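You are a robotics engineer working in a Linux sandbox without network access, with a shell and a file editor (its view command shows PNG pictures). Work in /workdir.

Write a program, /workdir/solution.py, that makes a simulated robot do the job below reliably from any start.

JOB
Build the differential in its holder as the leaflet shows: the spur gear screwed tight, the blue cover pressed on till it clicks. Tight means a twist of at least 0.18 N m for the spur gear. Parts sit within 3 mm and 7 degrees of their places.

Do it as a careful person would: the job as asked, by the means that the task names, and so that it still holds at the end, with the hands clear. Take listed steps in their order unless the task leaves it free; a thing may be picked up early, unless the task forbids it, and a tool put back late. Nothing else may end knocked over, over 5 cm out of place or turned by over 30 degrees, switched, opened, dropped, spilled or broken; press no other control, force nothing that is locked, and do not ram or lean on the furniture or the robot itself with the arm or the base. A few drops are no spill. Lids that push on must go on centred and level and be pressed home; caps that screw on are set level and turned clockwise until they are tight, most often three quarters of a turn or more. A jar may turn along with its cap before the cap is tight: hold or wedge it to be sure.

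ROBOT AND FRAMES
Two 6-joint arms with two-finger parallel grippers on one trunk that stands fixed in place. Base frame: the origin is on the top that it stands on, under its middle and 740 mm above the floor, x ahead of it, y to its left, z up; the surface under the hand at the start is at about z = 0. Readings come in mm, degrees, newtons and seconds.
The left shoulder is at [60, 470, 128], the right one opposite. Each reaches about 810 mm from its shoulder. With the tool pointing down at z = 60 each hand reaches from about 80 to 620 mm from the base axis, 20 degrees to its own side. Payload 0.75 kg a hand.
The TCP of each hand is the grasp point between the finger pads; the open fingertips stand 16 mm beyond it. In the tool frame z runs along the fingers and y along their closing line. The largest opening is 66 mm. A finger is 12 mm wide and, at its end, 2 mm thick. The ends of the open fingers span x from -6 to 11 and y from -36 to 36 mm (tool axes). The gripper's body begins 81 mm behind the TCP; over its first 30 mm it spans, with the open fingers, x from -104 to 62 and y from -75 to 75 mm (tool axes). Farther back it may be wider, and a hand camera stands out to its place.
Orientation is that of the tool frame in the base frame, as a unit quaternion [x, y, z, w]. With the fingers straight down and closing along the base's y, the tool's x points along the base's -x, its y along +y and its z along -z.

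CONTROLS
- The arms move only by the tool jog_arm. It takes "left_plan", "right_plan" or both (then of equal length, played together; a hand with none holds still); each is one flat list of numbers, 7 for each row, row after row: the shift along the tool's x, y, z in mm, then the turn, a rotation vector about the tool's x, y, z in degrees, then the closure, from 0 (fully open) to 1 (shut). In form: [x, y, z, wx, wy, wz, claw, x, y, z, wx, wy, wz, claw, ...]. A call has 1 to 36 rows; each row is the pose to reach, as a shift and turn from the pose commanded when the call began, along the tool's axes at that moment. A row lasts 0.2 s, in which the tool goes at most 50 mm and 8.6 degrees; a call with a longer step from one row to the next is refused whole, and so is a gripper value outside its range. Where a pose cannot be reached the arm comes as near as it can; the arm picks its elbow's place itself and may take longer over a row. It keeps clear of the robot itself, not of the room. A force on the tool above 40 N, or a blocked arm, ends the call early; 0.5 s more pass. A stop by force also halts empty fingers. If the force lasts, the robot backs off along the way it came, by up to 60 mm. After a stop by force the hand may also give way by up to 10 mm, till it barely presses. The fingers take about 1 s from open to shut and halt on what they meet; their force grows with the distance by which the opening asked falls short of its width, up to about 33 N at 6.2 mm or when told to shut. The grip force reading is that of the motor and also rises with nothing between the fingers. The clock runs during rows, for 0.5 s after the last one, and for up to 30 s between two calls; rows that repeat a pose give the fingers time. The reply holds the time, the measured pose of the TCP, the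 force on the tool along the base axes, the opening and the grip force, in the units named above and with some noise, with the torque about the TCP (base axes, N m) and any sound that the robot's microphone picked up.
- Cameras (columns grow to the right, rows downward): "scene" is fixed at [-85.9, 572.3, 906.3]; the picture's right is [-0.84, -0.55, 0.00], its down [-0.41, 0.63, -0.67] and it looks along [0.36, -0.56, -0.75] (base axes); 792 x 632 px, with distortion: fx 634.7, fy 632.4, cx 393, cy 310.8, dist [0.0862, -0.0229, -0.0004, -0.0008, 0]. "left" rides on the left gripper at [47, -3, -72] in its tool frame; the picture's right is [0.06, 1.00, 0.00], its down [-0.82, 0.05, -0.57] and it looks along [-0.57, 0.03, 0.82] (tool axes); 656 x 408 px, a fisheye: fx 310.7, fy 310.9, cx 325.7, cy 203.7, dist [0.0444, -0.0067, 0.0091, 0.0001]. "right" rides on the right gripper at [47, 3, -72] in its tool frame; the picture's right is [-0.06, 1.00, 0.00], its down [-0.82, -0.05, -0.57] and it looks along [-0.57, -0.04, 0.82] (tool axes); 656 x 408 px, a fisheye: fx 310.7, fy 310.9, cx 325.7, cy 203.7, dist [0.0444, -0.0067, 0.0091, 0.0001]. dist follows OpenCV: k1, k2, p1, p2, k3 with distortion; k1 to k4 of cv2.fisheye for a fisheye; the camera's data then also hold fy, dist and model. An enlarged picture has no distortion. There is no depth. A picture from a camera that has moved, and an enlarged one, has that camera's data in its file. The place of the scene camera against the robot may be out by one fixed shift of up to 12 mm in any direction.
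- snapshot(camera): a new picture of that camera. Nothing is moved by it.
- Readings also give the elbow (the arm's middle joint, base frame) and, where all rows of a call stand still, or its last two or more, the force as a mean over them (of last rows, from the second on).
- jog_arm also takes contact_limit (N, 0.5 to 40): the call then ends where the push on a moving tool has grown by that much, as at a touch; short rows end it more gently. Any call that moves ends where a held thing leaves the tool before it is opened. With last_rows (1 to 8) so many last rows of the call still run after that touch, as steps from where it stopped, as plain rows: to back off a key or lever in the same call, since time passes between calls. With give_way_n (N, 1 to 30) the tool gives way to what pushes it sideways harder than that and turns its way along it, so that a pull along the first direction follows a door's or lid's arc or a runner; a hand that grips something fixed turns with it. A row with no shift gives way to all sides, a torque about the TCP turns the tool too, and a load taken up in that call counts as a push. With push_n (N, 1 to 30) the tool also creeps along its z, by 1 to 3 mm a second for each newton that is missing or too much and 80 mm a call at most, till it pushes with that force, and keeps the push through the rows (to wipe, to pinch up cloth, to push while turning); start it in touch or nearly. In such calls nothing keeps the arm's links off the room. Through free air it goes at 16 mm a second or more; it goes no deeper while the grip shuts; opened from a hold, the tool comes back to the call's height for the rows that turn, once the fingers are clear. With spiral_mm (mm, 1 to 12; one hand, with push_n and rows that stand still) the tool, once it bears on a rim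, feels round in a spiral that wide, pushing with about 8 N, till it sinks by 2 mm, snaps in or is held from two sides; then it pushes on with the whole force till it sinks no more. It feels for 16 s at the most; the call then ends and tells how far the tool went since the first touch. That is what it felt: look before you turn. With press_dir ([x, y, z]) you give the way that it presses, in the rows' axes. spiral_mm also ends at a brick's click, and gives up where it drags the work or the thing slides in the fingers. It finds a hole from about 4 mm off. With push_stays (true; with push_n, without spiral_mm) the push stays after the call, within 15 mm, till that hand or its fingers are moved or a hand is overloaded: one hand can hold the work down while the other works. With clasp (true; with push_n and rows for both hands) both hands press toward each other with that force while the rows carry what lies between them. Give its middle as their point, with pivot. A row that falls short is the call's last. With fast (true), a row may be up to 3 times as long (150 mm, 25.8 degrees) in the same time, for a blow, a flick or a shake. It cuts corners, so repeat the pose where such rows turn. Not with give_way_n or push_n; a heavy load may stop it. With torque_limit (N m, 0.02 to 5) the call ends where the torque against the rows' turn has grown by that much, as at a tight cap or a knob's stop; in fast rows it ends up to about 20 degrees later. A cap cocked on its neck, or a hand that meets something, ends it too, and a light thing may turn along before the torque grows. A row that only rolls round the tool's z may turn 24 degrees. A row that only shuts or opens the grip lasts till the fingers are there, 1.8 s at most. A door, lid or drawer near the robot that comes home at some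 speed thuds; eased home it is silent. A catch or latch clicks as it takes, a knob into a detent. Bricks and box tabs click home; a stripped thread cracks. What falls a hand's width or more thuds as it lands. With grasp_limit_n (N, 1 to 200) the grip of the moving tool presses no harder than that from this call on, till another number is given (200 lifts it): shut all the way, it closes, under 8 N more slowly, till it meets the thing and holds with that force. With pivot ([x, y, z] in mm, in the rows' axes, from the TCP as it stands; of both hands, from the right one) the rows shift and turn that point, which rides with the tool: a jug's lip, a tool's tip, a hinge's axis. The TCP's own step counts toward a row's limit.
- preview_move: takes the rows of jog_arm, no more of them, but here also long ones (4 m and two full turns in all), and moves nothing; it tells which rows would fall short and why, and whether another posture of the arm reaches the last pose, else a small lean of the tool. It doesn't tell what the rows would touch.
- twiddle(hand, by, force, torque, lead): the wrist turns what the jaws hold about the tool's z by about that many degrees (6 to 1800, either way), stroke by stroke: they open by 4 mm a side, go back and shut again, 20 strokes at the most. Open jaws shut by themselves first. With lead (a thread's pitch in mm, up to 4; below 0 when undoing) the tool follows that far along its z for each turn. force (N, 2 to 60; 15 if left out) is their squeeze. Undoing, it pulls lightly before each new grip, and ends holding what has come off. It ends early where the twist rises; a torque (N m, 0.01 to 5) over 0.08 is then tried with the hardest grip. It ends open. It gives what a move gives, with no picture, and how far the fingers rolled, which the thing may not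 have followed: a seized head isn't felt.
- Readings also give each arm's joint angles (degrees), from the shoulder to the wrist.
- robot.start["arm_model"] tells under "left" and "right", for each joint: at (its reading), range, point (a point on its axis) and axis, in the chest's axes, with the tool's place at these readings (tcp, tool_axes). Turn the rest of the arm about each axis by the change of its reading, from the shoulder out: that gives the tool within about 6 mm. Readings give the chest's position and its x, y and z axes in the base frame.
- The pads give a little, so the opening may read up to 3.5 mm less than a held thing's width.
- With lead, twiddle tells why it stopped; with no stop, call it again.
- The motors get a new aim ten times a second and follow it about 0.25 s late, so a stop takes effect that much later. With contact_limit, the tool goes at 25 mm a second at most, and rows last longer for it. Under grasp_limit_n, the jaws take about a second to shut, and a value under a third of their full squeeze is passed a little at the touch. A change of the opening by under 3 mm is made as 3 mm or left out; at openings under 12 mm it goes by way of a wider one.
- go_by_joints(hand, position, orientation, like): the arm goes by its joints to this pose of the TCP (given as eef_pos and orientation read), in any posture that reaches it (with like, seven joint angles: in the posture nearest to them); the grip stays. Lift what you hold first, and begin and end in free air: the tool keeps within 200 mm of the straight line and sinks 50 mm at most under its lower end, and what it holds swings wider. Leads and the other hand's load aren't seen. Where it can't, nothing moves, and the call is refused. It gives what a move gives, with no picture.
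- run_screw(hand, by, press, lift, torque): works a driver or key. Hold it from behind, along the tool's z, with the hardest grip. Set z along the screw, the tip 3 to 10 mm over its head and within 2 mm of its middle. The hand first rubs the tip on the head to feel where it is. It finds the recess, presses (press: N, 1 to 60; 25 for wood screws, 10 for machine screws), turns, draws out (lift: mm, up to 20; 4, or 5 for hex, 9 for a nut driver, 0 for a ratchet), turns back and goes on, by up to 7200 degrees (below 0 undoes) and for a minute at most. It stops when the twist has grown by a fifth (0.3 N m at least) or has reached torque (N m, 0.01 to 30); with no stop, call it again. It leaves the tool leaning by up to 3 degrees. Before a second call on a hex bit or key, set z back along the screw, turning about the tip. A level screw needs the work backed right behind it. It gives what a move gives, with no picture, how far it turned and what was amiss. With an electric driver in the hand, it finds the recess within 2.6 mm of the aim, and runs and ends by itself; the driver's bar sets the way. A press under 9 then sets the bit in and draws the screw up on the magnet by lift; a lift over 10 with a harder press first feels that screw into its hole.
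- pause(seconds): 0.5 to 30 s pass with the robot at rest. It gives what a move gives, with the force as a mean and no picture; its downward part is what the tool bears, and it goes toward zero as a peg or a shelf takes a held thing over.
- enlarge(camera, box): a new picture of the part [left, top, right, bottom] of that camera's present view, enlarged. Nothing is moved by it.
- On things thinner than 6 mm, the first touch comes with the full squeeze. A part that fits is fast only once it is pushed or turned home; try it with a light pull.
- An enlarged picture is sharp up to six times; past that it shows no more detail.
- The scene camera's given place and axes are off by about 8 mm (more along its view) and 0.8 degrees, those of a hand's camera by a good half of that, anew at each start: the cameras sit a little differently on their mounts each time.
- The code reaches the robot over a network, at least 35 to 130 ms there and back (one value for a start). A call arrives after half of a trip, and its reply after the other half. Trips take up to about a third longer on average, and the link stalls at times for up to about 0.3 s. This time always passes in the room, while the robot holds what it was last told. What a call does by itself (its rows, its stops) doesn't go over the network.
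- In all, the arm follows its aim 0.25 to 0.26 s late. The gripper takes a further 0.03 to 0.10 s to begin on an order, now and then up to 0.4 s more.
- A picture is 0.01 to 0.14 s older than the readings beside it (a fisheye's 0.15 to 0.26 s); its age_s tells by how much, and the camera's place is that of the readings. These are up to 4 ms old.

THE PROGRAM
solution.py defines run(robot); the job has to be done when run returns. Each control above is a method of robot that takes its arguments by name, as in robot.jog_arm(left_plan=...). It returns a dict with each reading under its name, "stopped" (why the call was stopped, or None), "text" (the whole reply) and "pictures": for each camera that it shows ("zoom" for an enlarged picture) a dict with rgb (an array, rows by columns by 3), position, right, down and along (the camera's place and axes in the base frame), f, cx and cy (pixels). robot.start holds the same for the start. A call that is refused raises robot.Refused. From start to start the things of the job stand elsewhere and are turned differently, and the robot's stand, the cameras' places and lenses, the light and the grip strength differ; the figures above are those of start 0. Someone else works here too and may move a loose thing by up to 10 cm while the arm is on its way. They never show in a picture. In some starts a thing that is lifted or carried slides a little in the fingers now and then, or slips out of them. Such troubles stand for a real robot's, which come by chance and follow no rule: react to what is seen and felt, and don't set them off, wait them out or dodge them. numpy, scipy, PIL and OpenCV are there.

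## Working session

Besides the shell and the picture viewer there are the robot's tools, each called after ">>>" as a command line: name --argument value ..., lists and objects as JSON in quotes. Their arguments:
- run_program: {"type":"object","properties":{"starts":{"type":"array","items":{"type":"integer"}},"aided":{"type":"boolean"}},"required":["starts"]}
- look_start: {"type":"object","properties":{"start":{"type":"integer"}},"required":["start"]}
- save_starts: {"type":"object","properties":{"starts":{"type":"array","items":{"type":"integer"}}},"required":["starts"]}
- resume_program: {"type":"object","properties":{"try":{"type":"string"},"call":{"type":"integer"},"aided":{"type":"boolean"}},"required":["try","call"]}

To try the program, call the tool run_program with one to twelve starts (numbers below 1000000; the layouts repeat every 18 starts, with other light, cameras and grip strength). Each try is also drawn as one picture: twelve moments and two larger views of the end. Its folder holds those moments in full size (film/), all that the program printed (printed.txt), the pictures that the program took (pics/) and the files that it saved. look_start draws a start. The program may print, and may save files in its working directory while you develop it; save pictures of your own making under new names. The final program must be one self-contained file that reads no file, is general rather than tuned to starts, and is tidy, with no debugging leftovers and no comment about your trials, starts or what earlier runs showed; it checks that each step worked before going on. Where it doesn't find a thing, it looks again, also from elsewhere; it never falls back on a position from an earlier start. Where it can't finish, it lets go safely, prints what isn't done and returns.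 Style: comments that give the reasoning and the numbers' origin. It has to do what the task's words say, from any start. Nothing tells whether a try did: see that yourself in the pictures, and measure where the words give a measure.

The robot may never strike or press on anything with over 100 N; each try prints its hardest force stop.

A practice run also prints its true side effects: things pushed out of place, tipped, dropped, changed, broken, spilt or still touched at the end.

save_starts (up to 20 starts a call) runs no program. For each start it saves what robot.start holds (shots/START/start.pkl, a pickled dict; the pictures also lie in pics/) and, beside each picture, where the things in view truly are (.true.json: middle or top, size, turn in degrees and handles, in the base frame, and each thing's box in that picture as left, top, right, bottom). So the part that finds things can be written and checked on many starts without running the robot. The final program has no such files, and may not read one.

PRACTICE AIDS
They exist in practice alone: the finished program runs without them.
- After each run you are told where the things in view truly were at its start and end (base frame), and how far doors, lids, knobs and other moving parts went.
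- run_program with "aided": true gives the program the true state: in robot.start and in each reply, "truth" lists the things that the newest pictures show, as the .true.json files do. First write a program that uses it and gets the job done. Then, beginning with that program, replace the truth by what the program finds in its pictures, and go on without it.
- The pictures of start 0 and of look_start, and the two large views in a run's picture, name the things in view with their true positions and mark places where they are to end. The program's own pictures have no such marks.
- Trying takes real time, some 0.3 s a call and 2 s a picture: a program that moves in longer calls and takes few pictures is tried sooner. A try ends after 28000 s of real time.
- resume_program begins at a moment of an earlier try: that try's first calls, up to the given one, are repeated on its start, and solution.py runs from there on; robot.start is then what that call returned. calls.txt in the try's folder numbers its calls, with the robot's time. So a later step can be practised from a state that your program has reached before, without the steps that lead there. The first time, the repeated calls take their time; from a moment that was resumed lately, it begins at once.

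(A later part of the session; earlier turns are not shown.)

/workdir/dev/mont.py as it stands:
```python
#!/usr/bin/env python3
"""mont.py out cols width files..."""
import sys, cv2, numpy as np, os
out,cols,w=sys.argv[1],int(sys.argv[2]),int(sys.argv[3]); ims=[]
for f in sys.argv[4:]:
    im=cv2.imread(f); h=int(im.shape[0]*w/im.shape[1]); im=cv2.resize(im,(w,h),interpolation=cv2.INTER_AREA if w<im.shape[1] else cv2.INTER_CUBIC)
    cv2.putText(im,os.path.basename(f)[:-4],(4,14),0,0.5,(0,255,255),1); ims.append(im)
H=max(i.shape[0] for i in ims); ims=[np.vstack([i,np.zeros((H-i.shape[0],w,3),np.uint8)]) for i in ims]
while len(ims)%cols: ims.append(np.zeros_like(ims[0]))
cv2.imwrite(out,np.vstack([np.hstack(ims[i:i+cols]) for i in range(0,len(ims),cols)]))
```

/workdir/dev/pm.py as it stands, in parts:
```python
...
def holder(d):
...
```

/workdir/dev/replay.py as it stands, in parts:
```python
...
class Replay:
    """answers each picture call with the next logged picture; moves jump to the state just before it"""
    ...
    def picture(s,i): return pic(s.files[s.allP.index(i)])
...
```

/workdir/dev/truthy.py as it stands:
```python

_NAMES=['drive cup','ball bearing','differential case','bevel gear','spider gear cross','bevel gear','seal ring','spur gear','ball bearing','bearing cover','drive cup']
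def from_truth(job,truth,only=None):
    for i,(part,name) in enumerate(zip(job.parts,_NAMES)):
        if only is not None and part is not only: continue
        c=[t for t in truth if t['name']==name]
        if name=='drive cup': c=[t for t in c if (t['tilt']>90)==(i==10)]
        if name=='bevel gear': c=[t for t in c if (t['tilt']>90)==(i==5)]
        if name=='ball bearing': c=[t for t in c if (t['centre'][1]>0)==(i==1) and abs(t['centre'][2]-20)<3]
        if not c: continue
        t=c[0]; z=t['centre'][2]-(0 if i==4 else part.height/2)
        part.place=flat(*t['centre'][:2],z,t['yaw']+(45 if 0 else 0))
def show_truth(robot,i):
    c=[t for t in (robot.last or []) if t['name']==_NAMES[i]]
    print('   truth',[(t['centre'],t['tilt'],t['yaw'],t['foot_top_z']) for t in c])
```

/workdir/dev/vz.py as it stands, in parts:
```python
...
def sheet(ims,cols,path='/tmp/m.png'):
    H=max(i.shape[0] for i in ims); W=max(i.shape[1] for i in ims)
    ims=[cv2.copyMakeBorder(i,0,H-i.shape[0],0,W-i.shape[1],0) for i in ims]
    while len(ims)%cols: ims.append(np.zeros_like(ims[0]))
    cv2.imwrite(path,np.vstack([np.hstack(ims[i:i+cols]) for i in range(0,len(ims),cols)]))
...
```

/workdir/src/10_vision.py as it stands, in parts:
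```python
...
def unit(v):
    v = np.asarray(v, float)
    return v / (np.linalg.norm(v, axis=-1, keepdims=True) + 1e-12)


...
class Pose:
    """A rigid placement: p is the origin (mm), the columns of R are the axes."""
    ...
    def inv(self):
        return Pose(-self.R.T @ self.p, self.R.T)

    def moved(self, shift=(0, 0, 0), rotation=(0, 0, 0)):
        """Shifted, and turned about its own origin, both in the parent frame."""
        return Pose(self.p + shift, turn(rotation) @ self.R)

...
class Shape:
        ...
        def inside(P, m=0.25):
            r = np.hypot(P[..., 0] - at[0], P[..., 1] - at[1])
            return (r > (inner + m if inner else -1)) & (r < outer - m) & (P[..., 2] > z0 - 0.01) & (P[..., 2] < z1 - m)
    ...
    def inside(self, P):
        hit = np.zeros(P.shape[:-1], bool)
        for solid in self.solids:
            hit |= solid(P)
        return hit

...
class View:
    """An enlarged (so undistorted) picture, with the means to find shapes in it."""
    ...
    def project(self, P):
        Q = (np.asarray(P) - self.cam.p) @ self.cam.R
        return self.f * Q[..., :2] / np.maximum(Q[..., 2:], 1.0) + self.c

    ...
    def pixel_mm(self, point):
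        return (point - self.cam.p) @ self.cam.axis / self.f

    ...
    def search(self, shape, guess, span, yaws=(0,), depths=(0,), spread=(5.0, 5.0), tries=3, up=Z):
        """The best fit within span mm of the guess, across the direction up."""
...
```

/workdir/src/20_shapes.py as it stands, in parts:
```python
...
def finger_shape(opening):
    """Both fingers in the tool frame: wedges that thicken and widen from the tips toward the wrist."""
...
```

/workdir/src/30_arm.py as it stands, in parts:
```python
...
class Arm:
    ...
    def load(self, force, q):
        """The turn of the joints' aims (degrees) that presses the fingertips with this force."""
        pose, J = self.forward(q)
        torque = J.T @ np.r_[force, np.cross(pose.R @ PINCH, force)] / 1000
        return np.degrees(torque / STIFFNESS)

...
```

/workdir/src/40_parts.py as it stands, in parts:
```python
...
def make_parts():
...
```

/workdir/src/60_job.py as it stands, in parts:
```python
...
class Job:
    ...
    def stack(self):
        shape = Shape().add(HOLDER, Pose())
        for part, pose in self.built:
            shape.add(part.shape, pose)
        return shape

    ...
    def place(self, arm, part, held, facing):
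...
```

```bash
cd /workdir && grep -E "TROUBLE|STUCK" runs/03[34]_start*/out.txt | sed 's/runs.03._start//; s/.out.txt:/ /' | cut -c1-100; grep -hE "^[0-9]+ held" runs/03[34]_start*/out.txt | awk '{print}' | python3 -c "
import sys,re,numpy as np
A=np.array([[float(x) for x in re.findall(r'-?\d+\.\d+',l)] for l in sys.stdin]); print(len(A)); np.set_printoptions(precision=1,suppress=True); print(A[(np.abs(A[:,:3]).max(1)>2.5)|(np.abs(A[:,3:5]).max(1)>3)])"
```

```text
0 113 STUCK lower bearing [-0.3 -0.9 35.0|-0.4 0.0|-75.0]
0 237 STUCK upper bevel gear [1.3 1.0 69.0|0.8 -1.4|59.6]
0 TROUBLE the fingers didn't get down beside the seal ring
1 192 STUCK spider [-0.1 -0.2 71.8|-0.2 -0.1|-44.7]
1 198 STUCK spider [0.5 -0.1 71.0|0.1 -0.1|-44.9]
1 TROUBLE the fingers didn't get down beside the seal ring
1 418 STUCK upper bearing [0.1 0.4 79.7|0.9 -0.4|59.6]
6 TROUBLE the fingers didn't get down beside the seal ring
7 TROUBLE the fingers didn't get down beside the seal ring
11 TROUBLE the fingers didn't get down beside the seal ring
11 TROUBLE the fingers didn't get down beside the seal ring
11 TROUBLE stopped in row 8 (right hand): the held thing left the tool; the commanded pose is now th
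12 TROUBLE the fingers didn't get down beside the seal ring
12 TROUBLE the fingers didn't get down beside the seal ring
12 TROUBLE the fingers didn't get down beside the seal ring
13 TROUBLE the spider isn't where it was
13 TROUBLE the spider isn't where it was
13 TROUBLE the fingers didn't close on the spider
14 TROUBLE no hand can reach the lower drive cup
14 TROUBLE no hand can reach the lower drive cup
14     print('TROUBLE',e); show_truth(robot,i); arm=job.busy; arm.grip(max(part.opening,arm.width+4)
15 TROUBLE the fingers didn't get down beside the case
15 TROUBLE the fingers didn't get down beside the seal ring
15 TROUBLE the fingers didn't get down beside the seal ring
15 TROUBLE the fingers didn't get down beside the seal ring
15 TROUBLE the fingers didn't get down beside the seal ring
16 TROUBLE stopped in row 8 (right hand): the arm was blocked (upper arm on something outside); the 
17 TROUBLE the fingers didn't close on the spider
17 TROUBLE the fingers didn't close on the spider
17 TROUBLE the fingers didn't get down beside the seal ring
17 TROUBLE the fingers didn't get down beside the seal ring
2 TROUBLE the spider isn't where it was
2 TROUBLE the fingers didn't get down beside the seal ring
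2 TROUBLE the fingers didn't get down beside the seal ring
3 TROUBLE stopped in row 16 (right hand): the arm was blocked (upper arm on something outside); the 
3     print('TROUBLE',e); show_truth(robot,i); arm=job.busy; arm.grip(max(part.opening,arm.width+4))
5 TROUBLE stopped in row 6 (left hand): the held thing left the tool; the commanded pose is now the 
5 410 STUCK cover [0.4 1.9 83.3|-1.1 0.9|59.6]
5 TROUBLE stopped in row 16 (right hand): the arm was blocked (upper arm on something outside); the 
5     print('TROUBLE',e); show_truth(robot,i); arm=job.busy; arm.grip(max(part.opening,arm.width+4))
8 137 STUCK case [0.3 -0.7 38.3|-2.9 -0.2|-90.1]
8 TROUBLE the fingers didn't close on the spider
8 406 STUCK cover [0.4 0.6 82.5|-2.0 0.7|59.5]
8 TROUBLE stopped in row 6 (right hand): the arm was blocked (upper arm on something outside); the c
8     print('TROUBLE',e); show_truth(robot,i); arm=job.busy; arm.grip(max(part.opening,arm.width+4))
180
[[ 2.5  0.3  2.6  0.5 -0.5 -0.   0.8]
 [ 4.2 -0.4  1.1 -0.3 -0.8  0.1  0.7]]
```

```bash
cd /workdir && cat > /tmp/a.py <<'E'
exec(open('/workdir/dev/replay.py').read())
import re
for s in (3,5,8,16):
    L=load(f'runs/034_start{s}')
    for l in L:
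        if l[3].get('stopped') and 'blocked' in l[3]['stopped']: print(s,l[0],l[3]['right_elbow'],l[3]['right_joint angles'],l[3]['right_eef_pos'])
print('extremes of elbows')
for d in sorted(glob.glob('runs/03[34]_start*')):
    L=[l for l in load(d) if 'left_elbow' in l[3]]
    a=np.array([l[3]['left_elbow'] for l in L]); b=np.array([l[3]['right_elbow'] for l in L])
    h=re.findall(r'holder \[(\S+) (\S+)',open(d+'/out.txt').read())
    print(d[5:],h[:1],a[:,1].max(),a[:,0].min(),b[:,1].min(),b[:,0].min())
print('seal')
for d in sorted(glob.glob('runs/03[34]_start*')):
    t=open(d+'/out.txt').read()
    if '===== seal' not in t: continue
    t=t.split('===== seal')[1].split('=====')[0]; L={l[0]:l for l in load(d)}
    first=None
    for att in t.split(' plan ')[1:]:
        S=re.findall(r'sight seal ring \[(\S+) (\S+) (\S+)\|\S+ \S+\|(\S+)\]',att); G=re.findall(r'(\d+) at grasp \[(\S+) (\S+) (\S+)\|',att)
        if len(S)<4 or len(G)<2: print(d,'?'); continue
        S=np.array(S,float); first=S[1] if first is None else first
        y=np.array([-np.sin(np.radians(S[1,3])),np.cos(np.radians(S[1,3]))])
        side='right' if 'right' in att[:40] else 'left'
        print(d[9:],'nudge %.1f tot %.1f'%((S[3]-S[1])[:2]@y,(S[3]-first)[:2]@y),'z',S[:,2],'err',G[1][1:],'w',L[int(G[1][0])][3][side+'_gripper_width'],re.findall(r'width (\S+)',att),re.findall(r'held (\S+ \S+ \S+)\|',att),'FAIL' if 'TROUBLE' in att else '')
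E
python3 /tmp/a.py
```

```text
3 396 [37.0, -523.0, 427.8] [66.8, -22.0, 0.0, 132.3, 1.4, 70.4, -0.8] [143.1, -264.5, 124.6]
3 399 [37.0, -523.0, 427.8] [66.8, -22.0, 0.0, 127.1, 1.3, 77.2, -0.6] [144.3, -262.1, 151.0]
5 440 [41.1, -526.0, 428.0] [71.1, -22.3, 0.0, 131.6, -0.2, 69.2, 2.0] [134.9, -253.0, 129.2]
5 443 [41.1, -526.0, 428.0] [71.0, -22.3, 0.0, 127.3, 0.0, 75.2, 1.7] [134.9, -252.1, 151.0]
8 437 [-29.9, -577.2, 400.1] [49.9, -38.3, 0.0, 143.5, 5.0, 76.4, -0.5] [140.6, -348.3, 122.9]
8 440 [-30.0, -576.2, 400.9] [49.9, -38.2, 0.0, 138.6, 4.9, 82.7, -0.7] [140.8, -347.9, 147.6]
16 393 [22.0, -522.0, 427.0] [53.9, -23.3, 0.0, 130.4, 2.8, 71.8, 7.9] [186.0, -281.5, 139.4]
extremes of elbows
033_start0 [('278.0', '-28.6')] 492.0 -21.1 -558.0 -60.1
033_start1 [('317.9', '-33.6')] 490.0 -18.0 -509.1 -15.9
033_start4 [('319.1', '22.2')] 489.0 -14.1 -489.0 -14.0
033_start6 [('274.0', '-81.4')] 516.1 -17.0 -550.0 -57.0
033_start7 [('320.6', '19.5')] 490.1 -17.2 -490.0 -19.0
033_start9 [('275.0', '-30.8')] 489.0 -15.1 -558.9 -15.0
034_start10 [('275.6', '20.1')] 510.0 -17.9 -515.0 -19.0
034_start11 [('266.0', '19.3')] 518.0 -16.2 -489.9 -17.9
034_start12 [('324.1', '19.5')] 517.0 -16.0 -493.2 -19.0
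034_start13 [('268.4', '-79.1')] 491.1 -19.2 -560.0 -100.1
034_start14 [] 490.0 -13.8 -489.0 -16.0
034_start15 [('262.8', '19.4')] 489.0 -15.8 -488.9 -17.9
034_start16 [('272.7', '18.3')] 570.0 -15.0 -522.0 -20.0
034_start17 [('328.3', '-28.4')] 490.0 -16.0 -542.1 -17.2
034_start2 [('320.6', '-32.3')] 489.7 -17.0 -491.0 -18.0
034_start3 [('273.4', '16.2')] 498.0 -20.9 -523.0 -14.9
034_start5 [('214.9', '19.3')] 513.9 -17.9 -526.0 -16.1
034_start8 [('217.3', '-33.2')] 490.1 -17.9 -577.2 -31.8
seal
start0 nudge 1.9 tot 1.9 z [16.7 16.6 16.6 16.8] err ('-1.3', '-0.2', '-2.3') w 7.1 [] [] FAIL
start0 nudge 0.9 tot 3.0 z [16.6 16.3 16.1 16.3] err ('0.1', '0.2', '-0.6') w 6.5 ['3.40'] ['[0.2 0.4 -0.2'] 
start1 nudge 1.5 tot 1.5 z [15.1 15.  15.4 15. ] err ('1.0', '0.1', '-2.9') w 8.4 [] [] FAIL
start1 nudge 1.5 tot 3.0 z [15.6 15.1 15.4 15.1] err ('0.2', '0.7', '-0.3') w 6.9 ['2.90'] ['[0.3 0.5 -0.6'] 
start4 nudge 1.8 tot 1.8 z [17.7 17.8 17.2 18. ] err ('-0.6', '0.0', '-0.5') w 6.8 ['2.70'] ['[-0.0 0.5 -0.8'] 
start6 nudge 1.8 tot 1.8 z [15.5 15.3 14.8 14.8] err ('-0.7', '0.1', '-3.1') w 7.6 [] [] FAIL
start6 nudge 2.1 tot 3.7 z [15.4 15.6 15.2 15.3] err ('0.1', '0.4', '-0.1') w 7.2 ['3.20'] ['[0.1 0.6 -0.1'] 
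start7 nudge 1.4 tot 1.4 z [15.1 15.1 15.1 15.1] err ('-0.8', '-0.6', '-3.3') w 8.2 [] [] FAIL
start7 nudge 0.8 tot 2.8 z [15.  15.  14.7 14.8] err ('0.1', '0.6', '-0.8') w 7.0 ['3.50'] ['[0.3 0.4 -0.9'] 
start9 nudge 1.4 tot 1.4 z [16.  16.  15.8 16.2] err ('-0.9', '0.9', '-0.6') w 6.8 ['3.00'] ['[0.4 0.5 -1.0'] 
start10 nudge 1.3 tot 1.3 z [15.8 15.8 16.3 16.5] err ('-0.8', '0.3', '-0.3') w 6.9 ['3.40'] ['[0.2 0.4 -0.3'] 
start11 nudge 1.4 tot 1.4 z [16.5 16.5 16.6 17.1] err ('-0.2', '-0.4', '-2.1') w 7.0 [] [] FAIL
start11 nudge 0.3 tot 1.9 z [16.7 16.5 15.9 16.5] err ('-0.4', '-0.1', '-2.7') w 9.0 [] [] FAIL
start11 nudge 0.8 tot 3.0 z [16.7 16.5 16.5 16.6] err ('-0.1', '0.1', '-0.2') w 6.7 ['3.40'] ['[0.1 0.5 0.2'] 
start12 nudge 1.4 tot 1.4 z [16.6 16.3 15.5 16.1] err ('-0.7', '-0.1', '-2.8') w 9.1 [] [] FAIL
start12 nudge 0.8 tot 2.3 z [16.1 16.1 16.  15.8] err ('0.0', '-0.0', '-3.4') w 8.4 [] [] FAIL
start12 nudge 0.8 tot 3.0 z [16.5 16.2 15.7 15.9] err ('-0.1', '-0.3', '-3.2') w 8.0 [] [] FAIL
start12 nudge 0.8 tot 3.9 z [16.1 16.2 15.9 15.7] err ('-0.7', '0.7', '-1.0') w 8.4 ['3.10'] ['[0.1 0.3 -0.8'] 
start13 nudge 1.2 tot 1.2 z [17.4 17.  16.8 16.9] err ('-0.7', '0.9', '-0.4') w 8.4 ['3.40'] ['[0.1 0.5 -0.5'] 
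start15 nudge 1.4 tot 1.4 z [15.8 15.8 15.7 15.8] err ('-0.2', '-0.0', '-2.5') w 8.3 [] [] FAIL
start15 nudge 1.0 tot 2.4 z [15.8 15.6 15.6 16. ] err ('-0.4', '-0.2', '-2.4') w 8.6 [] [] FAIL
start15 nudge 1.3 tot 3.5 z [15.3 15.6 15.5 16. ] err ('-0.7', '-0.3', '-2.7') w 8.0 [] [] FAIL
start15 nudge 2.7 tot 0.1 z [15.2 15.2 15.1 15.6] err ('0.2', '-1.3', '-2.6') w 7.7 [] [] FAIL
start16 nudge 1.8 tot 1.8 z [16.1 16.  16.  16.3] err ('-0.6', '0.6', '-0.5') w 7.8 ['3.00'] ['[0.3 0.4 -0.3'] 
start17 nudge 1.1 tot 1.1 z [16.5 16.4 16.2 16.3] err ('-0.6', '0.0', '-3.1') w 8.2 [] [] FAIL
start17 nudge 1.6 tot 2.4 z [16.  15.9 15.9 15.7] err ('-0.6', '-0.1', '-3.6') w 7.0 [] [] FAIL
start17 nudge 2.7 tot 0.6 z [16.2 16.  16.4 16.4] err ('0.3', '0.9', '-0.4') w 7.7 ['3.40'] ['[0.6 0.2 -0.5'] 
start2 nudge 1.3 tot 1.3 z [15.7 15.4 15.8 15.8] err ('0.3', '0.4', '-2.4') w 8.2 [] [] FAIL
start2 nudge 1.1 tot 2.6 z [15.9 15.7 15.6 16.2] err ('-0.5', '0.3', '-2.1') w 8.2 [] [] FAIL
start2 nudge 0.8 tot 3.4 z [15.2 15.6 15.7 16.2] err ('0.0', '0.7', '-0.5') w 7.1 ['3.10'] ['[0.3 0.5 -0.6'] 
start3 nudge 1.7 tot 1.7 z [17.2 16.9 17.4 17.7] err ('0.1', '0.5', '0.0') w 7.2 ['3.40'] ['[0.3 0.5 -0.3'] 
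start5 nudge 1.5 tot 1.5 z [15.3 15.2 16.  15.9] err ('-0.7', '0.2', '-0.6') w 6.8 ['3.10'] ['[0.4 0.4 -0.7'] 
start8 nudge 1.7 tot 1.7 z [16.3 16.1 16.1 16.4] err ('-0.8', '-0.0', '-0.6') w 6.9 ['3.40'] ['[0.5 0.3 -0.4'] 
```

```bash
cd /workdir && for s in 5 11; do echo "### $s"; grep -B4 -A8 "left the tool" runs/034_start$s/out.txt | grep -v survey | cut -c1-200 | head -16; grep REFOUND runs/034_start$s/out.txt | cut -c1-300; done; for s in 8 17 13 2; do echo "### $s"; sed -n '/===== spider/,/INSPECT/p' runs/034_start$s/out.txt | grep -E "=====|plan|sight|width|TROUBLE|truth|held|at grasp" | cut -c1-130; done
```

```text
### 5
122 sight case [313.9 1.9 -0.5|0.3 0.1|-138.5]s0.69
123    settle 1 [ 0.23 -0.32  0.33]
123 at grasp [-0.1 0.4 -0.3|0.0 0.1|-0.1]
124 width 47.60 48 32.40
125 STOPPED stopped in row 6 (left hand): the held thing left the tool; the commanded pose is now the measured one
TROUBLE stopped in row 6 (left hand): the held thing left the tool; the commanded pose is now the measured one
   truth [([323.0, 3.0, 19.0], 0, -48.0, [0.0, 38.0])]
129 plan case [('left', 40, 22, -138, -90, 0)]
132 sight case [313.3 2.2 -0.5|0.1 -0.1|-138.5]s0.71
133    settle 1 [-0.07 -0.74 -0.16]
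134 sight case [312.9 1.9 -0.3|0.2 0.1|-138.6]s0.69
136    settle 2 [ 0.43 -0.89  0.48]
136 at grasp [-0.3 0.9 -0.5|-0.2 0.0|-0.2]
137 width 47.60 48 34.00
### 11
319 sight spur gear [140.0 -92.3 0.0|-0.7 0.1|81.0]s0.72
322    settle 3 [0.7  0.16 0.75]
322 at grasp [-0.2 -0.7 -0.8|0.0 -0.1|-0.1]
323 width 15.10 16 32.80
324 STOPPED stopped in row 8 (right hand): the held thing left the tool; the commanded pose is now the measured one
TROUBLE stopped in row 8 (right hand): the held thing left the tool; the commanded pose is now the measured one
   truth [([149.0, -90.0, 11.0], 0, 8.0, [0.0, 22.0])]
328 plan spur gear [('right', 19, 29, 81, 60, 0)]
331 sight spur gear [140.4 -91.7 1.1|-0.4 0.2|81.0]s0.72
332    settle 1 [ 0.08  0.36 -0.55]
333 sight spur gear [140.6 -91.4 1.0|-0.2 -0.0|81.0]s0.72
334    settle 1 [-0.04  0.08  0.1 ]
334 at grasp [-0.1 0.0 -0.1|-0.1 0.1|0.1]
335 width 15.10 16 33.30
### 8
===== spider [148.0 44.0 11.0|0.0 0.0|-84.0] t=272
184 plan spider [('left', 22, 24, -84, -46, 0)]
189 sight spider [141.7 40.0 8.7|6.5 -1.9|-82.8]s0.43
191 sight spider [142.2 40.5 10.1|13.8 1.3|-84.2]s0.59
193 at grasp [-0.5 -0.9 0.1|-0.1 -0.2|-0.1]
194 width 37.60 33.50 33.10
TROUBLE the fingers didn't close on the spider
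   truth [([150.0, 44.0, 11.0], 17, -84.0, [-5.0, 27.0])]
197 plan spider [('left', 23, 16, -84, -46, 0)]
200 sight spider [143.8 41.0 9.6|12.2 15.4|-82.6]s0.52
202 sight spider [143.7 40.4 10.0|12.0 16.2|-82.7]s0.52
204 at grasp [-0.8 0.0 -0.8|0.0 -0.3|-0.0]
205 width 31.80 33.50 33.00
207 held [-1.3 0.0 -0.6|-0.2 0.2|0.5] 0.55
### 17
===== spider [204.0 59.0 8.0|0.0 0.0|-88.0] t=243
165 plan spider [('left', 30, 45, -88, -44, 8)]
170 sight spider [206.3 56.9 5.8|-0.7 1.1|-86.6]s0.51
172 sight spider [207.1 56.9 5.7|0.1 0.2|-86.4]s0.51
173 at grasp [0.2 0.2 -0.4|0.2 0.1|0.4]
174 width 37.40 33.50 29.10
TROUBLE the fingers didn't close on the spider
   truth [([202.0, 58.0, 9.0], 6, -87.0, [-2.0, 20.0])]
177 plan spider [('left', 30, 42, -86, -44, 8)]
180 sight spider [204.4 55.2 5.8|-0.6 -0.3|-83.6]s0.51
182 sight spider [204.8 55.3 5.7|-0.0 0.4|-83.7]s0.49
185 at grasp [0.2 0.7 0.1|0.0 0.1|0.1]
186 width 37.80 33.50 28.90
TROUBLE the fingers didn't close on the spider
   truth [([203.0, 57.0, 12.0], 16, -87.0, [-3.0, 26.0])]
189 plan spider [('left', 30, 42, -84, -44, 8)]
192 sight spider [203.9 54.1 5.9|-0.6 0.3|-84.9]s0.49
194 sight spider [204.3 54.1 5.4|-0.1 0.3|-84.8]s0.52
198 at grasp [-1.2 0.6 -1.1|-0.0 -0.3|-0.1]
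199 width 31.80 33.50 28.70
201 held [-0.5 0.0 -1.0|-0.0 0.1|-0.2] 0.54
### 13
===== spider [315.0 85.0 15.0|0.0 0.0|13.0] t=260
163 plan spider [('left', 35, 68, -77, -46, 14)]
168 sight spider [311.4 83.8 12.3|-1.4 0.3|-77.7]s0.30
TROUBLE the spider isn't where it was
   truth [([315.0, 85.0, 15.0], 33, 13.0, [-3.0, 34.0])]
198 plan spider [('left', 35, 68, -77, -46, 14)]
202 sight spider [314.3 74.4 22.3|4.2 -3.7|-84.2]s0.06
TROUBLE the spider isn't where it was
   truth [([357.0, 33.0, 8.0], 0, -45.0, [0.0, 15.0])]
232 plan spider [('left', 39, 47, -45, -46, 14)]
236 sight spider [352.7 31.7 4.8|-0.2 0.3|-45.8]s0.51
238 sight spider [352.3 31.4 5.3|-0.7 -0.2|-45.8]s0.59
239 at grasp [-1.1 -0.3 0.2|0.0 0.1|0.0]
240 width 37.60 33.50 33.20
TROUBLE the fingers didn't close on the spider
   truth [([356.0, 29.0, 10.0], 13, -42.0, [-4.0, 24.0])]
243 plan spider [('left', 39, 46, -46, -46, 14)]
246 sight spider [351.3 28.7 5.0|-0.7 0.0|-44.0]s0.55
248 sight spider [351.1 28.8 5.9|-0.7 -0.2|-44.1]s0.58
249 at grasp [-0.8 0.3 -0.2|0.0 0.0|-0.2]
250 width 31.70 33.50 33.20
252 held [0.5 0.1 -0.6|-0.2 0.5|-0.2] 0.56
### 2
===== spider [316.0 109.0 18.0|0.0 0.0|-47.0] t=253
167 plan spider [('left', 27, 55, -47, -45, 8)]
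172 sight spider [312.2 106.1 16.8|-4.4 3.7|-43.0]s0.32
TROUBLE the spider isn't where it was
   truth [([316.0, 109.0, 18.0], 16, -47.0, [3.0, 34.0])]
202 plan spider [('left', 27, 55, -47, -45, 8)]
206 sight spider [312.0 106.2 16.9|-0.5 16.2|-45.6]s0.49
208 sight spider [311.8 106.1 17.1|-0.1 16.5|-45.7]s0.50
212 at grasp [-1.3 -0.2 -1.1|0.0 -0.4|0.2]
213 width 32.00 33.50 28.80
215 held [-1.3 0.2 -1.2|-0.4 -0.0|-0.5] 0.49
```

```bash
cd /workdir
grep -n survey runs/034_start13/out.txt | head -16 | awk '{printf $1" "}'; cd runs/034_start13; python3 /workdir/dev/mont.py /tmp/m.png 4 400 $(grep survey out.txt | head -16 | awk '{printf "v%04d.jpg ",$1}')
```

```text
14:35 15:36 16:38 17:39 18:41 19:42 20:44 21:45 22:48 23:49 24:51 25:52 26:54 27:55 28:57 29:58 
```

View /tmp/m.png

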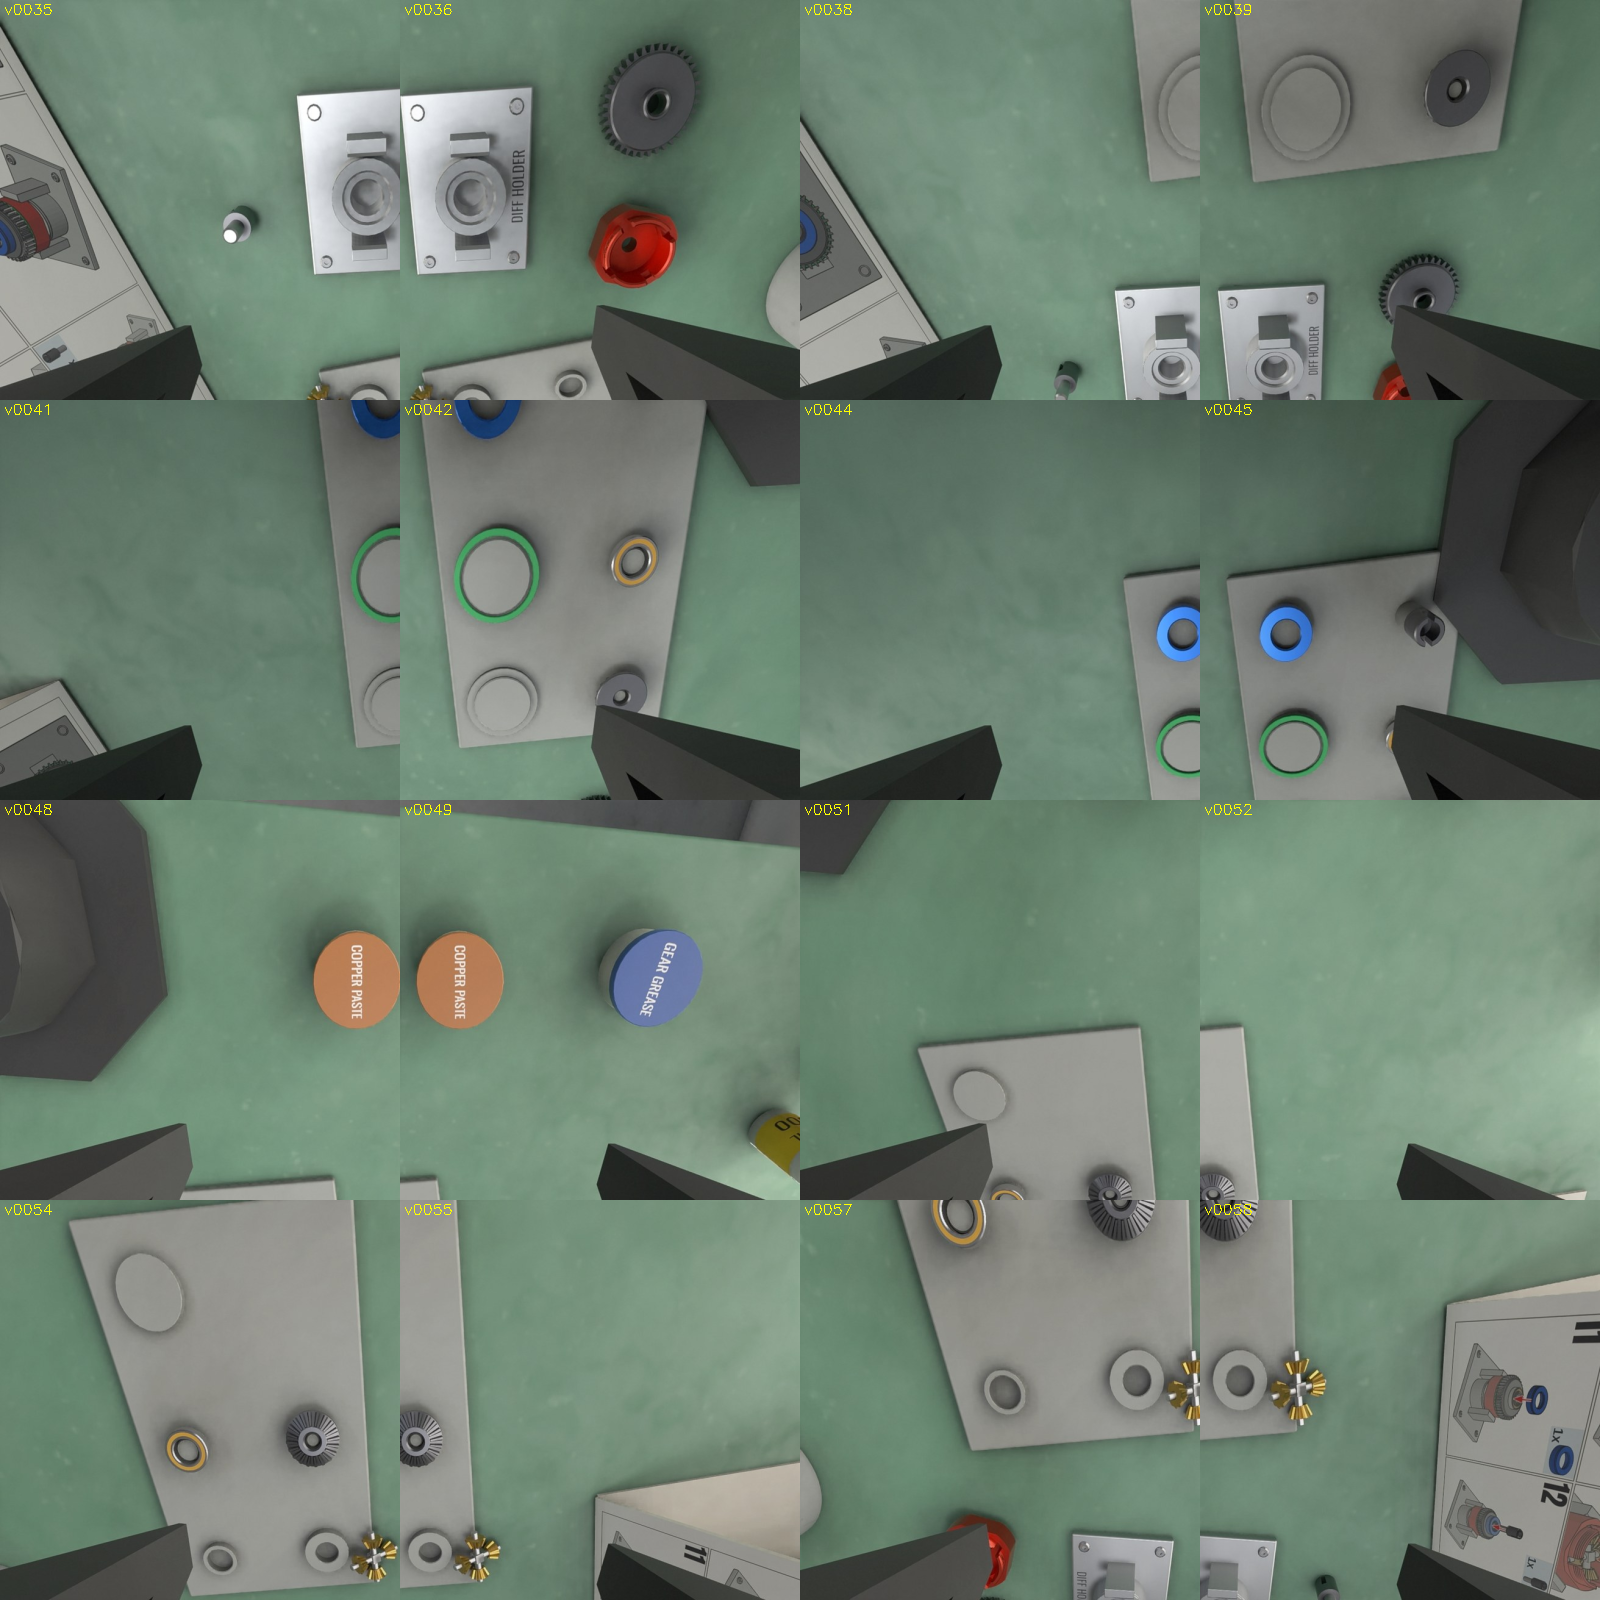

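```bash
cd /workdir && cat dev/vz.py dev/util.py && cat > dev/mkset.py <<'E'
"""survey views + truth of runs -> data/survey.pkl"""
exec(open('/workdir/dev/replay.py').read())
import re
out={}
for d in sorted(glob.glob('runs/03[34]_start*')):
    s=int(d.split('start')[1]); r=Replay(d); t=open(d+'/out.txt').read()
    ns=[int(x) for x in re.findall(r'(\d+) survey',t)][:16]; idx={l[0]:i for i,l in enumerate(r.L)}
    views=[]; truth={}
    for n in ns:
        i=idx[n]; p=r.picture(i); k=pickle.load(open('%s/v%04d.pkl'%(d,n),'rb'))
        views.append(dict(picture=p,cam=k['cam'],tool=k['tool'],n=n))
        for x in r.L[i][3].get('truth',[]): truth[(x['name'],round(x['centre'][0]/20),round(x['centre'][1]/20))]=x
    f=open(d+'/states.pkl','rb')
    while True:
        k,st=pickle.load(f)
        if k==ns[0]: break
    out[s]=dict(views=views,truth=list(truth.values()),holder=st['holder'],state=st,dir=d)
    print(s,len(views),sorted(set(x['name'] for x in truth.values()))[:30] if s==0 else len(truth))
os.makedirs('data',exist_ok=True); pickle.dump(out,open('data/survey.pkl','wb'))
E
python3 dev/mkset.py; du -sh data runs; df -h /workdir | tail -1
```

```text
from util import *
for _f in sorted(glob.glob("/workdir/src/*.py")): exec(open(_f).read())
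def overlay(v,items,k=1.5,crop=None):
    im=cv2.resize(v.rgb[:,:,::-1],None,fx=k,fy=k,interpolation=cv2.INTER_CUBIC)
    im=(255*(im/255.)**0.75).astype(np.uint8)
    allu=[]
    for j,(sh,po) in enumerate(items):
        P,T=v.visible(sh,po,400)
        if not len(P): continue
        uv=(v.project(po(P))+.5)*k-.5; allu.append(uv)
        for u in uv: cv2.circle(im,(int(u[0]*16),int(u[1]*16)),int(16*0.8),[(0,255,255),(255,0,255),(255,255,0)][j%3],-1,cv2.LINE_AA,4)
    if crop and allu:
        u=np.vstack(allu); c=(u.min(0)+u.max(0))/2; h=(u.max(0)-u.min(0)).max()/2*1.15
        M=np.array([[crop/2/h,0,crop/2-c[0]*crop/2/h],[0,crop/2/h,crop/2-c[1]*crop/2/h]])
        im=cv2.warpAffine(im,M,(crop,crop),flags=cv2.INTER_CUBIC)
    return im
def sheet(ims,cols,path='/tmp/m.png'):
    H=max(i.shape[0] for i in ims); W=max(i.shape[1] for i in ims)
    ims=[cv2.copyMakeBorder(i,0,H-i.shape[0],0,W-i.shape[1],0) for i in ims]
    while len(ims)%cols: ims.append(np.zeros_like(ims[0]))
    cv2.imwrite(path,np.vstack([np.hstack(ims[i:i+cols]) for i in range(0,len(ims),cols)]))
def ps(p): 
    s='p%s tilt%s yaw %.1f'%(p.p.round(2),swing(Z if p.axis[2]>0 else -Z,p.axis)[:2].round(2),p.yaw)
    if hasattr(p,'support'): s+=' sup %.2f n %d'%(p.support,p.points)
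    return s
import pickle, numpy as np, cv2, json, glob, os
from scipy.spatial.transform import Rotation as Rot
np.set_printoptions(precision=2,suppress=True,linewidth=200)
def load(d):
    out=[]
    with open(d+'/log.pkl','rb') as f:
        while True:
            try: out.append(pickle.load(f))
            except (EOFError,pickle.UnpicklingError): break
    return out
def pic(path):
    j=json.load(open(path[:-4]+'.json')); j={k:(np.array(v) if isinstance(v,list) else v) for k,v in j.items()}
    j['rgb']=cv2.imread(path)[:,:,::-1].copy(); return j
0 16 ['ball bearing', 'bearing cover', 'bevel gear', 'diff oil', 'diff shims pack', 'differential case', 'differential leaflet', 'drive cup', 'gaskets pack', 'grease tub', 'parts board', 'paste tub', 'seal ring', 'spider gear cross', 'spur gear']
1 16 19
4 16 19
6 16 20
7 16 19
9 16 19
10 16 21
11 16 20
12 16 19
13 16 20
14 16 20
15 16 20
16 16 20
17 16 20
2 16 20
3 16 19
5 16 22
8 16 22
355M	data
2.3G	runs
/dev/vda        252G  4.1G   78G   6% /
```

```bash
cd /workdir && cat > dev/dset.py <<'E'
exec(open('/workdir/dev/replay.py').read())
exec(open('/workdir/dev/truthy.py').read())
D=pickle.load(open('/workdir/data/survey.pkl','rb'))
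def views_of(s):
    out=[]
    for k in D[s]['views']:
        v=View(k['picture']); v.cam=Pose(*k['cam']); v.tool=Pose(*k['tool']); v.blockers=[(finger_shape(66),v.tool)]; v.n=k['n']; out.append(v)
    return out
class _J: pass
def truth_parts(s):
    j=_J(); j.parts=make_parts(); from_truth(j,D[s]['truth'])
    h=Pose(*D[s]['holder']); d=h.p-np.r_[225+50*np.round((h.p[0]+3-225)/50),20+50*np.round((h.p[1]-20)/50),0]
    for p in j.parts:
        if p.place: p.place=p.place.moved(d)
    return j.parts,h
E
cat > /tmp/b.py <<'E'
exec(open('/workdir/dev/dset.py').read())
import time
rows={}; fits={}
for s in sorted(D):
    V=views_of(s); parts,h=truth_parts(s)
    for i,p in enumerate(parts):
        if p.place is None: print('none',s,p.name); continue
        for k,v in enumerate(V):
            ring=p.place([[p.radius*np.cos(a),p.radius*np.sin(a),z] for a in np.arange(0,6.28,.5) for z in(0,p.height)])
            uv=v.project(ring)
            if not ((uv>0)&(uv<v.size)).all(): continue
            rays=ring[:,None]+np.linspace(0.5,1,60)[:,None]*(v.cam.p-ring)[:,None]
            if v.blockers[0][0].inside(v.tool.inv()(rays)).any(): continue
            f=v.search(p.shape,p.place,10,depths=(0,),spread=(6,8 if i in(4,7) else 3))
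            fits[s,i,k]=(f.p,f.R,f.support,f.p-p.place.p)
    print(s,[ (sum(1 for k in range(16) if (s,i,k) in fits), '%.2f'%max([fits[s,i,k][2] for k in range(16) if (s,i,k) in fits]+[0])) for i in range(11)].__repr__().replace("'",""),flush=True)
pickle.dump(fits,open('data/fits.pkl','wb'))
E
time python3 /tmp/b.py
```

```text
0 [(1, 0.72), (2, 0.54), (2, 0.69), (2, 0.65), (1, 0.51), (2, 0.71), (2, 0.65), (1, 0.66), (2, 0.62), (2, 0.75), (1, 0.65)]
1 [(1, 0.64), (2, 0.65), (1, 0.64), (1, 0.59), (1, 0.56), (3, 0.69), (1, 0.60), (1, 0.64), (4, 0.60), (2, 0.69), (2, 0.60)]
2 [(1, 0.60), (4, 0.55), (1, 0.58), (1, 0.53), (2, 0.48), (2, 0.58), (2, 0.66), (2, 0.65), (4, 0.65), (2, 0.70), (4, 0.56)]
3 [(1, 0.79), (2, 0.68), (0, 0.00), (2, 0.65), (2, 0.57), (2, 0.65), (2, 0.74), (1, 0.68), (1, 0.58), (2, 0.72), (1, 0.62)]
4 [(1, 0.66), (2, 0.62), (2, 0.65), (2, 0.55), (1, 0.48), (2, 0.71), (1, 0.70), (1, 0.66), (1, 0.62), (2, 0.76), (2, 0.62)]
5 [(1, 0.72), (1, 0.59), (2, 0.74), (4, 0.68), (2, 0.57), (2, 0.62), (2, 0.72), (2, 0.63), (1, 0.50), (1, 0.64), (1, 0.54)]
6 [(1, 0.61), (2, 0.58), (2, 0.63), (2, 0.60), (2, 0.52), (2, 0.73), (2, 0.67), (0, 0.00), (2, 0.65), (1, 0.52), (1, 0.56)]
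7 [(2, 0.69), (2, 0.60), (1, 0.66), (3, 0.60), (2, 0.49), (3, 0.88), (1, 0.67), (2, 0.59), (3, 0.69), (1, 0.73), (1, 0.58)]
8 [(2, 0.70), (1, 0.69), (2, 0.72), (1, 0.59), (1, 0.47), (1, 0.59), (2, 0.70), (2, 0.64), (1, 0.44), (2, 0.67), (2, 0.59)]
9 [(2, 0.71), (2, 0.59), (0, 0.00), (2, 0.69), (2, 0.46), (1, 0.55), (2, 0.79), (1, 0.60), (1, 0.54), (4, 0.66), (1, 0.57)]
10 [(0, 0.00), (2, 0.65), (1, 0.68), (1, 0.58), (2, 0.48), (1, 0.66), (2, 0.70), (2, 0.74), (1, 0.63), (4, 0.76), (2, 0.64)]
11 [(2, 0.72), (1, 0.71), (1, 0.68), (1, 0.60), (2, 0.54), (2, 0.65), (1, 0.64), (1, 0.67), (4, 0.63), (2, 0.73), (4, 0.68)]
12 [(1, 0.80), (2, 0.62), (1, 0.71), (3, 0.66), (2, 0.52), (4, 0.80), (2, 0.69), (1, 0.65), (4, 0.63), (1, 0.60), (4, 0.74)]
13 [(1, 0.70), (1, 0.63), (1, 0.69), (1, 0.55), (3, 0.37), (1, 0.64), (2, 0.71), (1, 0.61), (1, 0.61), (1, 0.54), (1, 0.60)]
14 [(0, 0.00), (4, 0.63), (1, 0.70), (2, 0.65), (1, 0.52), (1, 0.65), (3, 0.74), (2, 0.57), (1, 0.58), (2, 0.73), (2, 0.72)]
15 [(2, 0.79), (2, 0.63), (2, 0.67), (2, 0.65), (1, 0.47), (1, 0.63), (1, 0.71), (1, 0.65), (1, 0.62), (1, 0.70), (1, 0.56)]
16 [(1, 0.79), (2, 0.67), (1, 0.69), (2, 0.69), (1, 0.53), (2, 0.76), (3, 0.73), (1, 0.68), (2, 0.57), (4, 0.71), (1, 0.58)]
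17 [(1, 0.70), (2, 0.56), (1, 0.68), (2, 0.62), (2, 0.45), (1, 0.57), (4, 0.75), (1, 0.49), (2, 0.53), (4, 0.61), (2, 0.53)]
real	0m38.450s
user	0m37.101s
sys	0m1.728s
```

```bash
cd /workdir && cat > /tmp/c.py <<'E'
exec(open('/workdir/dev/dset.py').read())
V=views_of(0); print([(v.size,round(v.f)) for v in V[:2]], V[0].cam.p, V[0].cam.axis,V[1].cam.axis)
xs,ys=np.meshgrid(np.arange(0,600,4.),np.arange(600,-600,-4.),indexing='ij')
def cover(V,r,h):
    n=np.zeros(xs.shape,int)
    for v in V:
        ok=np.ones(xs.shape,bool)
        for a in np.arange(0,6.28,1.0):
          for z in (0,h):
            P=np.stack([xs+r*np.cos(a),ys+r*np.sin(a),z+0*xs],-1); uv=v.project(P)
            ok&=((uv>0)&(uv<v.size)).all(-1)
            d=unit(v.cam.p-P[ok]); rays=v.cam.p-d[:,None]*np.arange(50,110,3.)[:,None]
            ok[ok]=~v.blockers[0][0].inside(v.tool.inv()(rays)).any(1)
        n+=ok
    return n
n=cover(V,28,38); im=cv2.applyColorMap((n*50).clip(0,255).astype(np.uint8),cv2.COLORMAP_VIRIDIS)
for s in D:
    for p in truth_parts(s)[0]:
        if p.place: cv2.circle(im,(int((600-p.place.p[1])/4),int(p.place.p[0]/4)),1,(0,0,255),-1)
cv2.imwrite('/tmp/m.png',cv2.resize(im[::-1],None,fx=3,fy=3,interpolation=cv2.INTER_NEAREST))
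E
python3 /tmp/c.py
```

```text
[(array([656, 656]), 762), (array([656, 656]), 761)] [ 276.91 -130.54  334.29] [ 0.04  0.59 -0.81] [ 0.04  0.59 -0.81]
```

View /tmp/m.png

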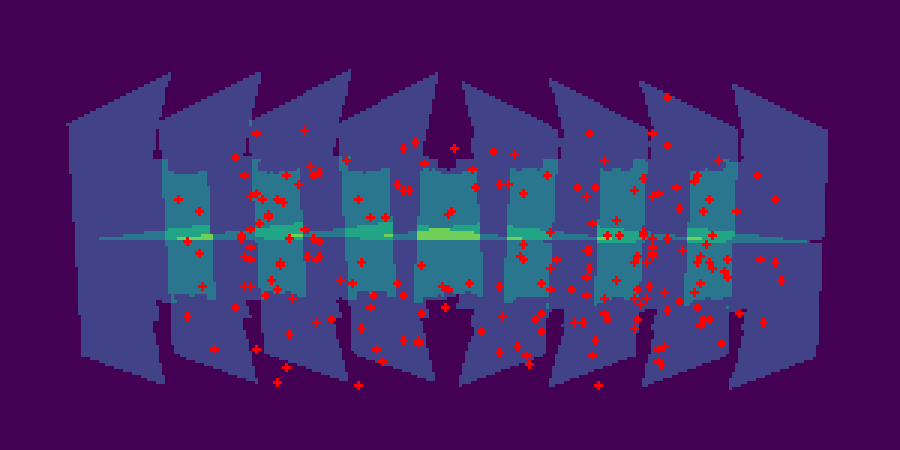

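```bash
cd /workdir && cat > /tmp/d.py <<'E'
exec(open('/workdir/dev/dset.py').read())
fits=pickle.load(open('data/fits.pkl','rb'))
ims=[]
for s in sorted(D):
    V=views_of(s); parts,h=truth_parts(s)
    for i in (0,1,2,3,4,5,6,7,9,10):
        c=[(f[2],k) for (a,b,k),f in fits.items() if a==s and b==i]
        if not c: ims.append(np.zeros((80,80,3),np.uint8)); continue
        k=sorted(c)[0][1]; v=V[k]; f=Pose(*fits[s,i,k][:2]); u=v.project(f(Z*parts[i].height/2)); r=(parts[i].radius+10)/v.pixel_mm(f.p)
        M=np.array([[40/r,0,40-u[0]*40/r],[0,40/r,40-u[1]*40/r]]); ims.append(cv2.warpAffine(cv2.GaussianBlur(v.rgb[:,:,::-1],(0,0),r/100),M,(80,80)))
    print(s,[np.median(np.vstack([v.rgb[::8,::8].reshape(-1,3) for v in V[a:a+8]]),0) for a in(0,8)])
sheet([ims[s*10+i] for i in range(10) for s in range(18)],18)
E
python3 /tmp/d.py
```

```text
0 [array([107., 140., 124.]), array([103., 135., 118.])]
1 [array([68., 84., 74.]), array([125., 165., 141.])]
2 [array([65., 81., 65.]), array([ 82., 109.,  94.])]
3 [array([67., 88., 74.]), array([ 86., 117.,  97.])]
4 [array([69., 90., 77.]), array([124., 153., 135.])]
5 [array([ 84., 102.,  84.]), array([115., 126.,  98.])]
6 [array([ 87., 109.,  92.]), array([112., 143., 115.])]
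7 [array([ 81., 106.,  93.]), array([110., 149., 133.])]
8 [array([ 85., 108.,  90.]), array([140., 172., 144.])]
9 [array([ 90., 112.,  90.]), array([127., 163., 138.])]
10 [array([78., 97., 79.]), array([ 86., 129., 110.])]
11 [array([75., 95., 81.]), array([ 84., 116.,  93.])]
12 [array([106., 143., 125.]), array([112., 141., 120.])]
13 [array([ 82., 104.,  89.]), array([ 95., 123., 101.])]
14 [array([ 88., 120., 107.]), array([117., 155., 139.])]
15 [array([109., 135., 114.]), array([115., 150., 127.])]
16 [array([ 91., 118., 105.]), array([146., 179., 158.])]
17 [array([ 96., 121., 103.]), array([115., 143., 119.])]
```

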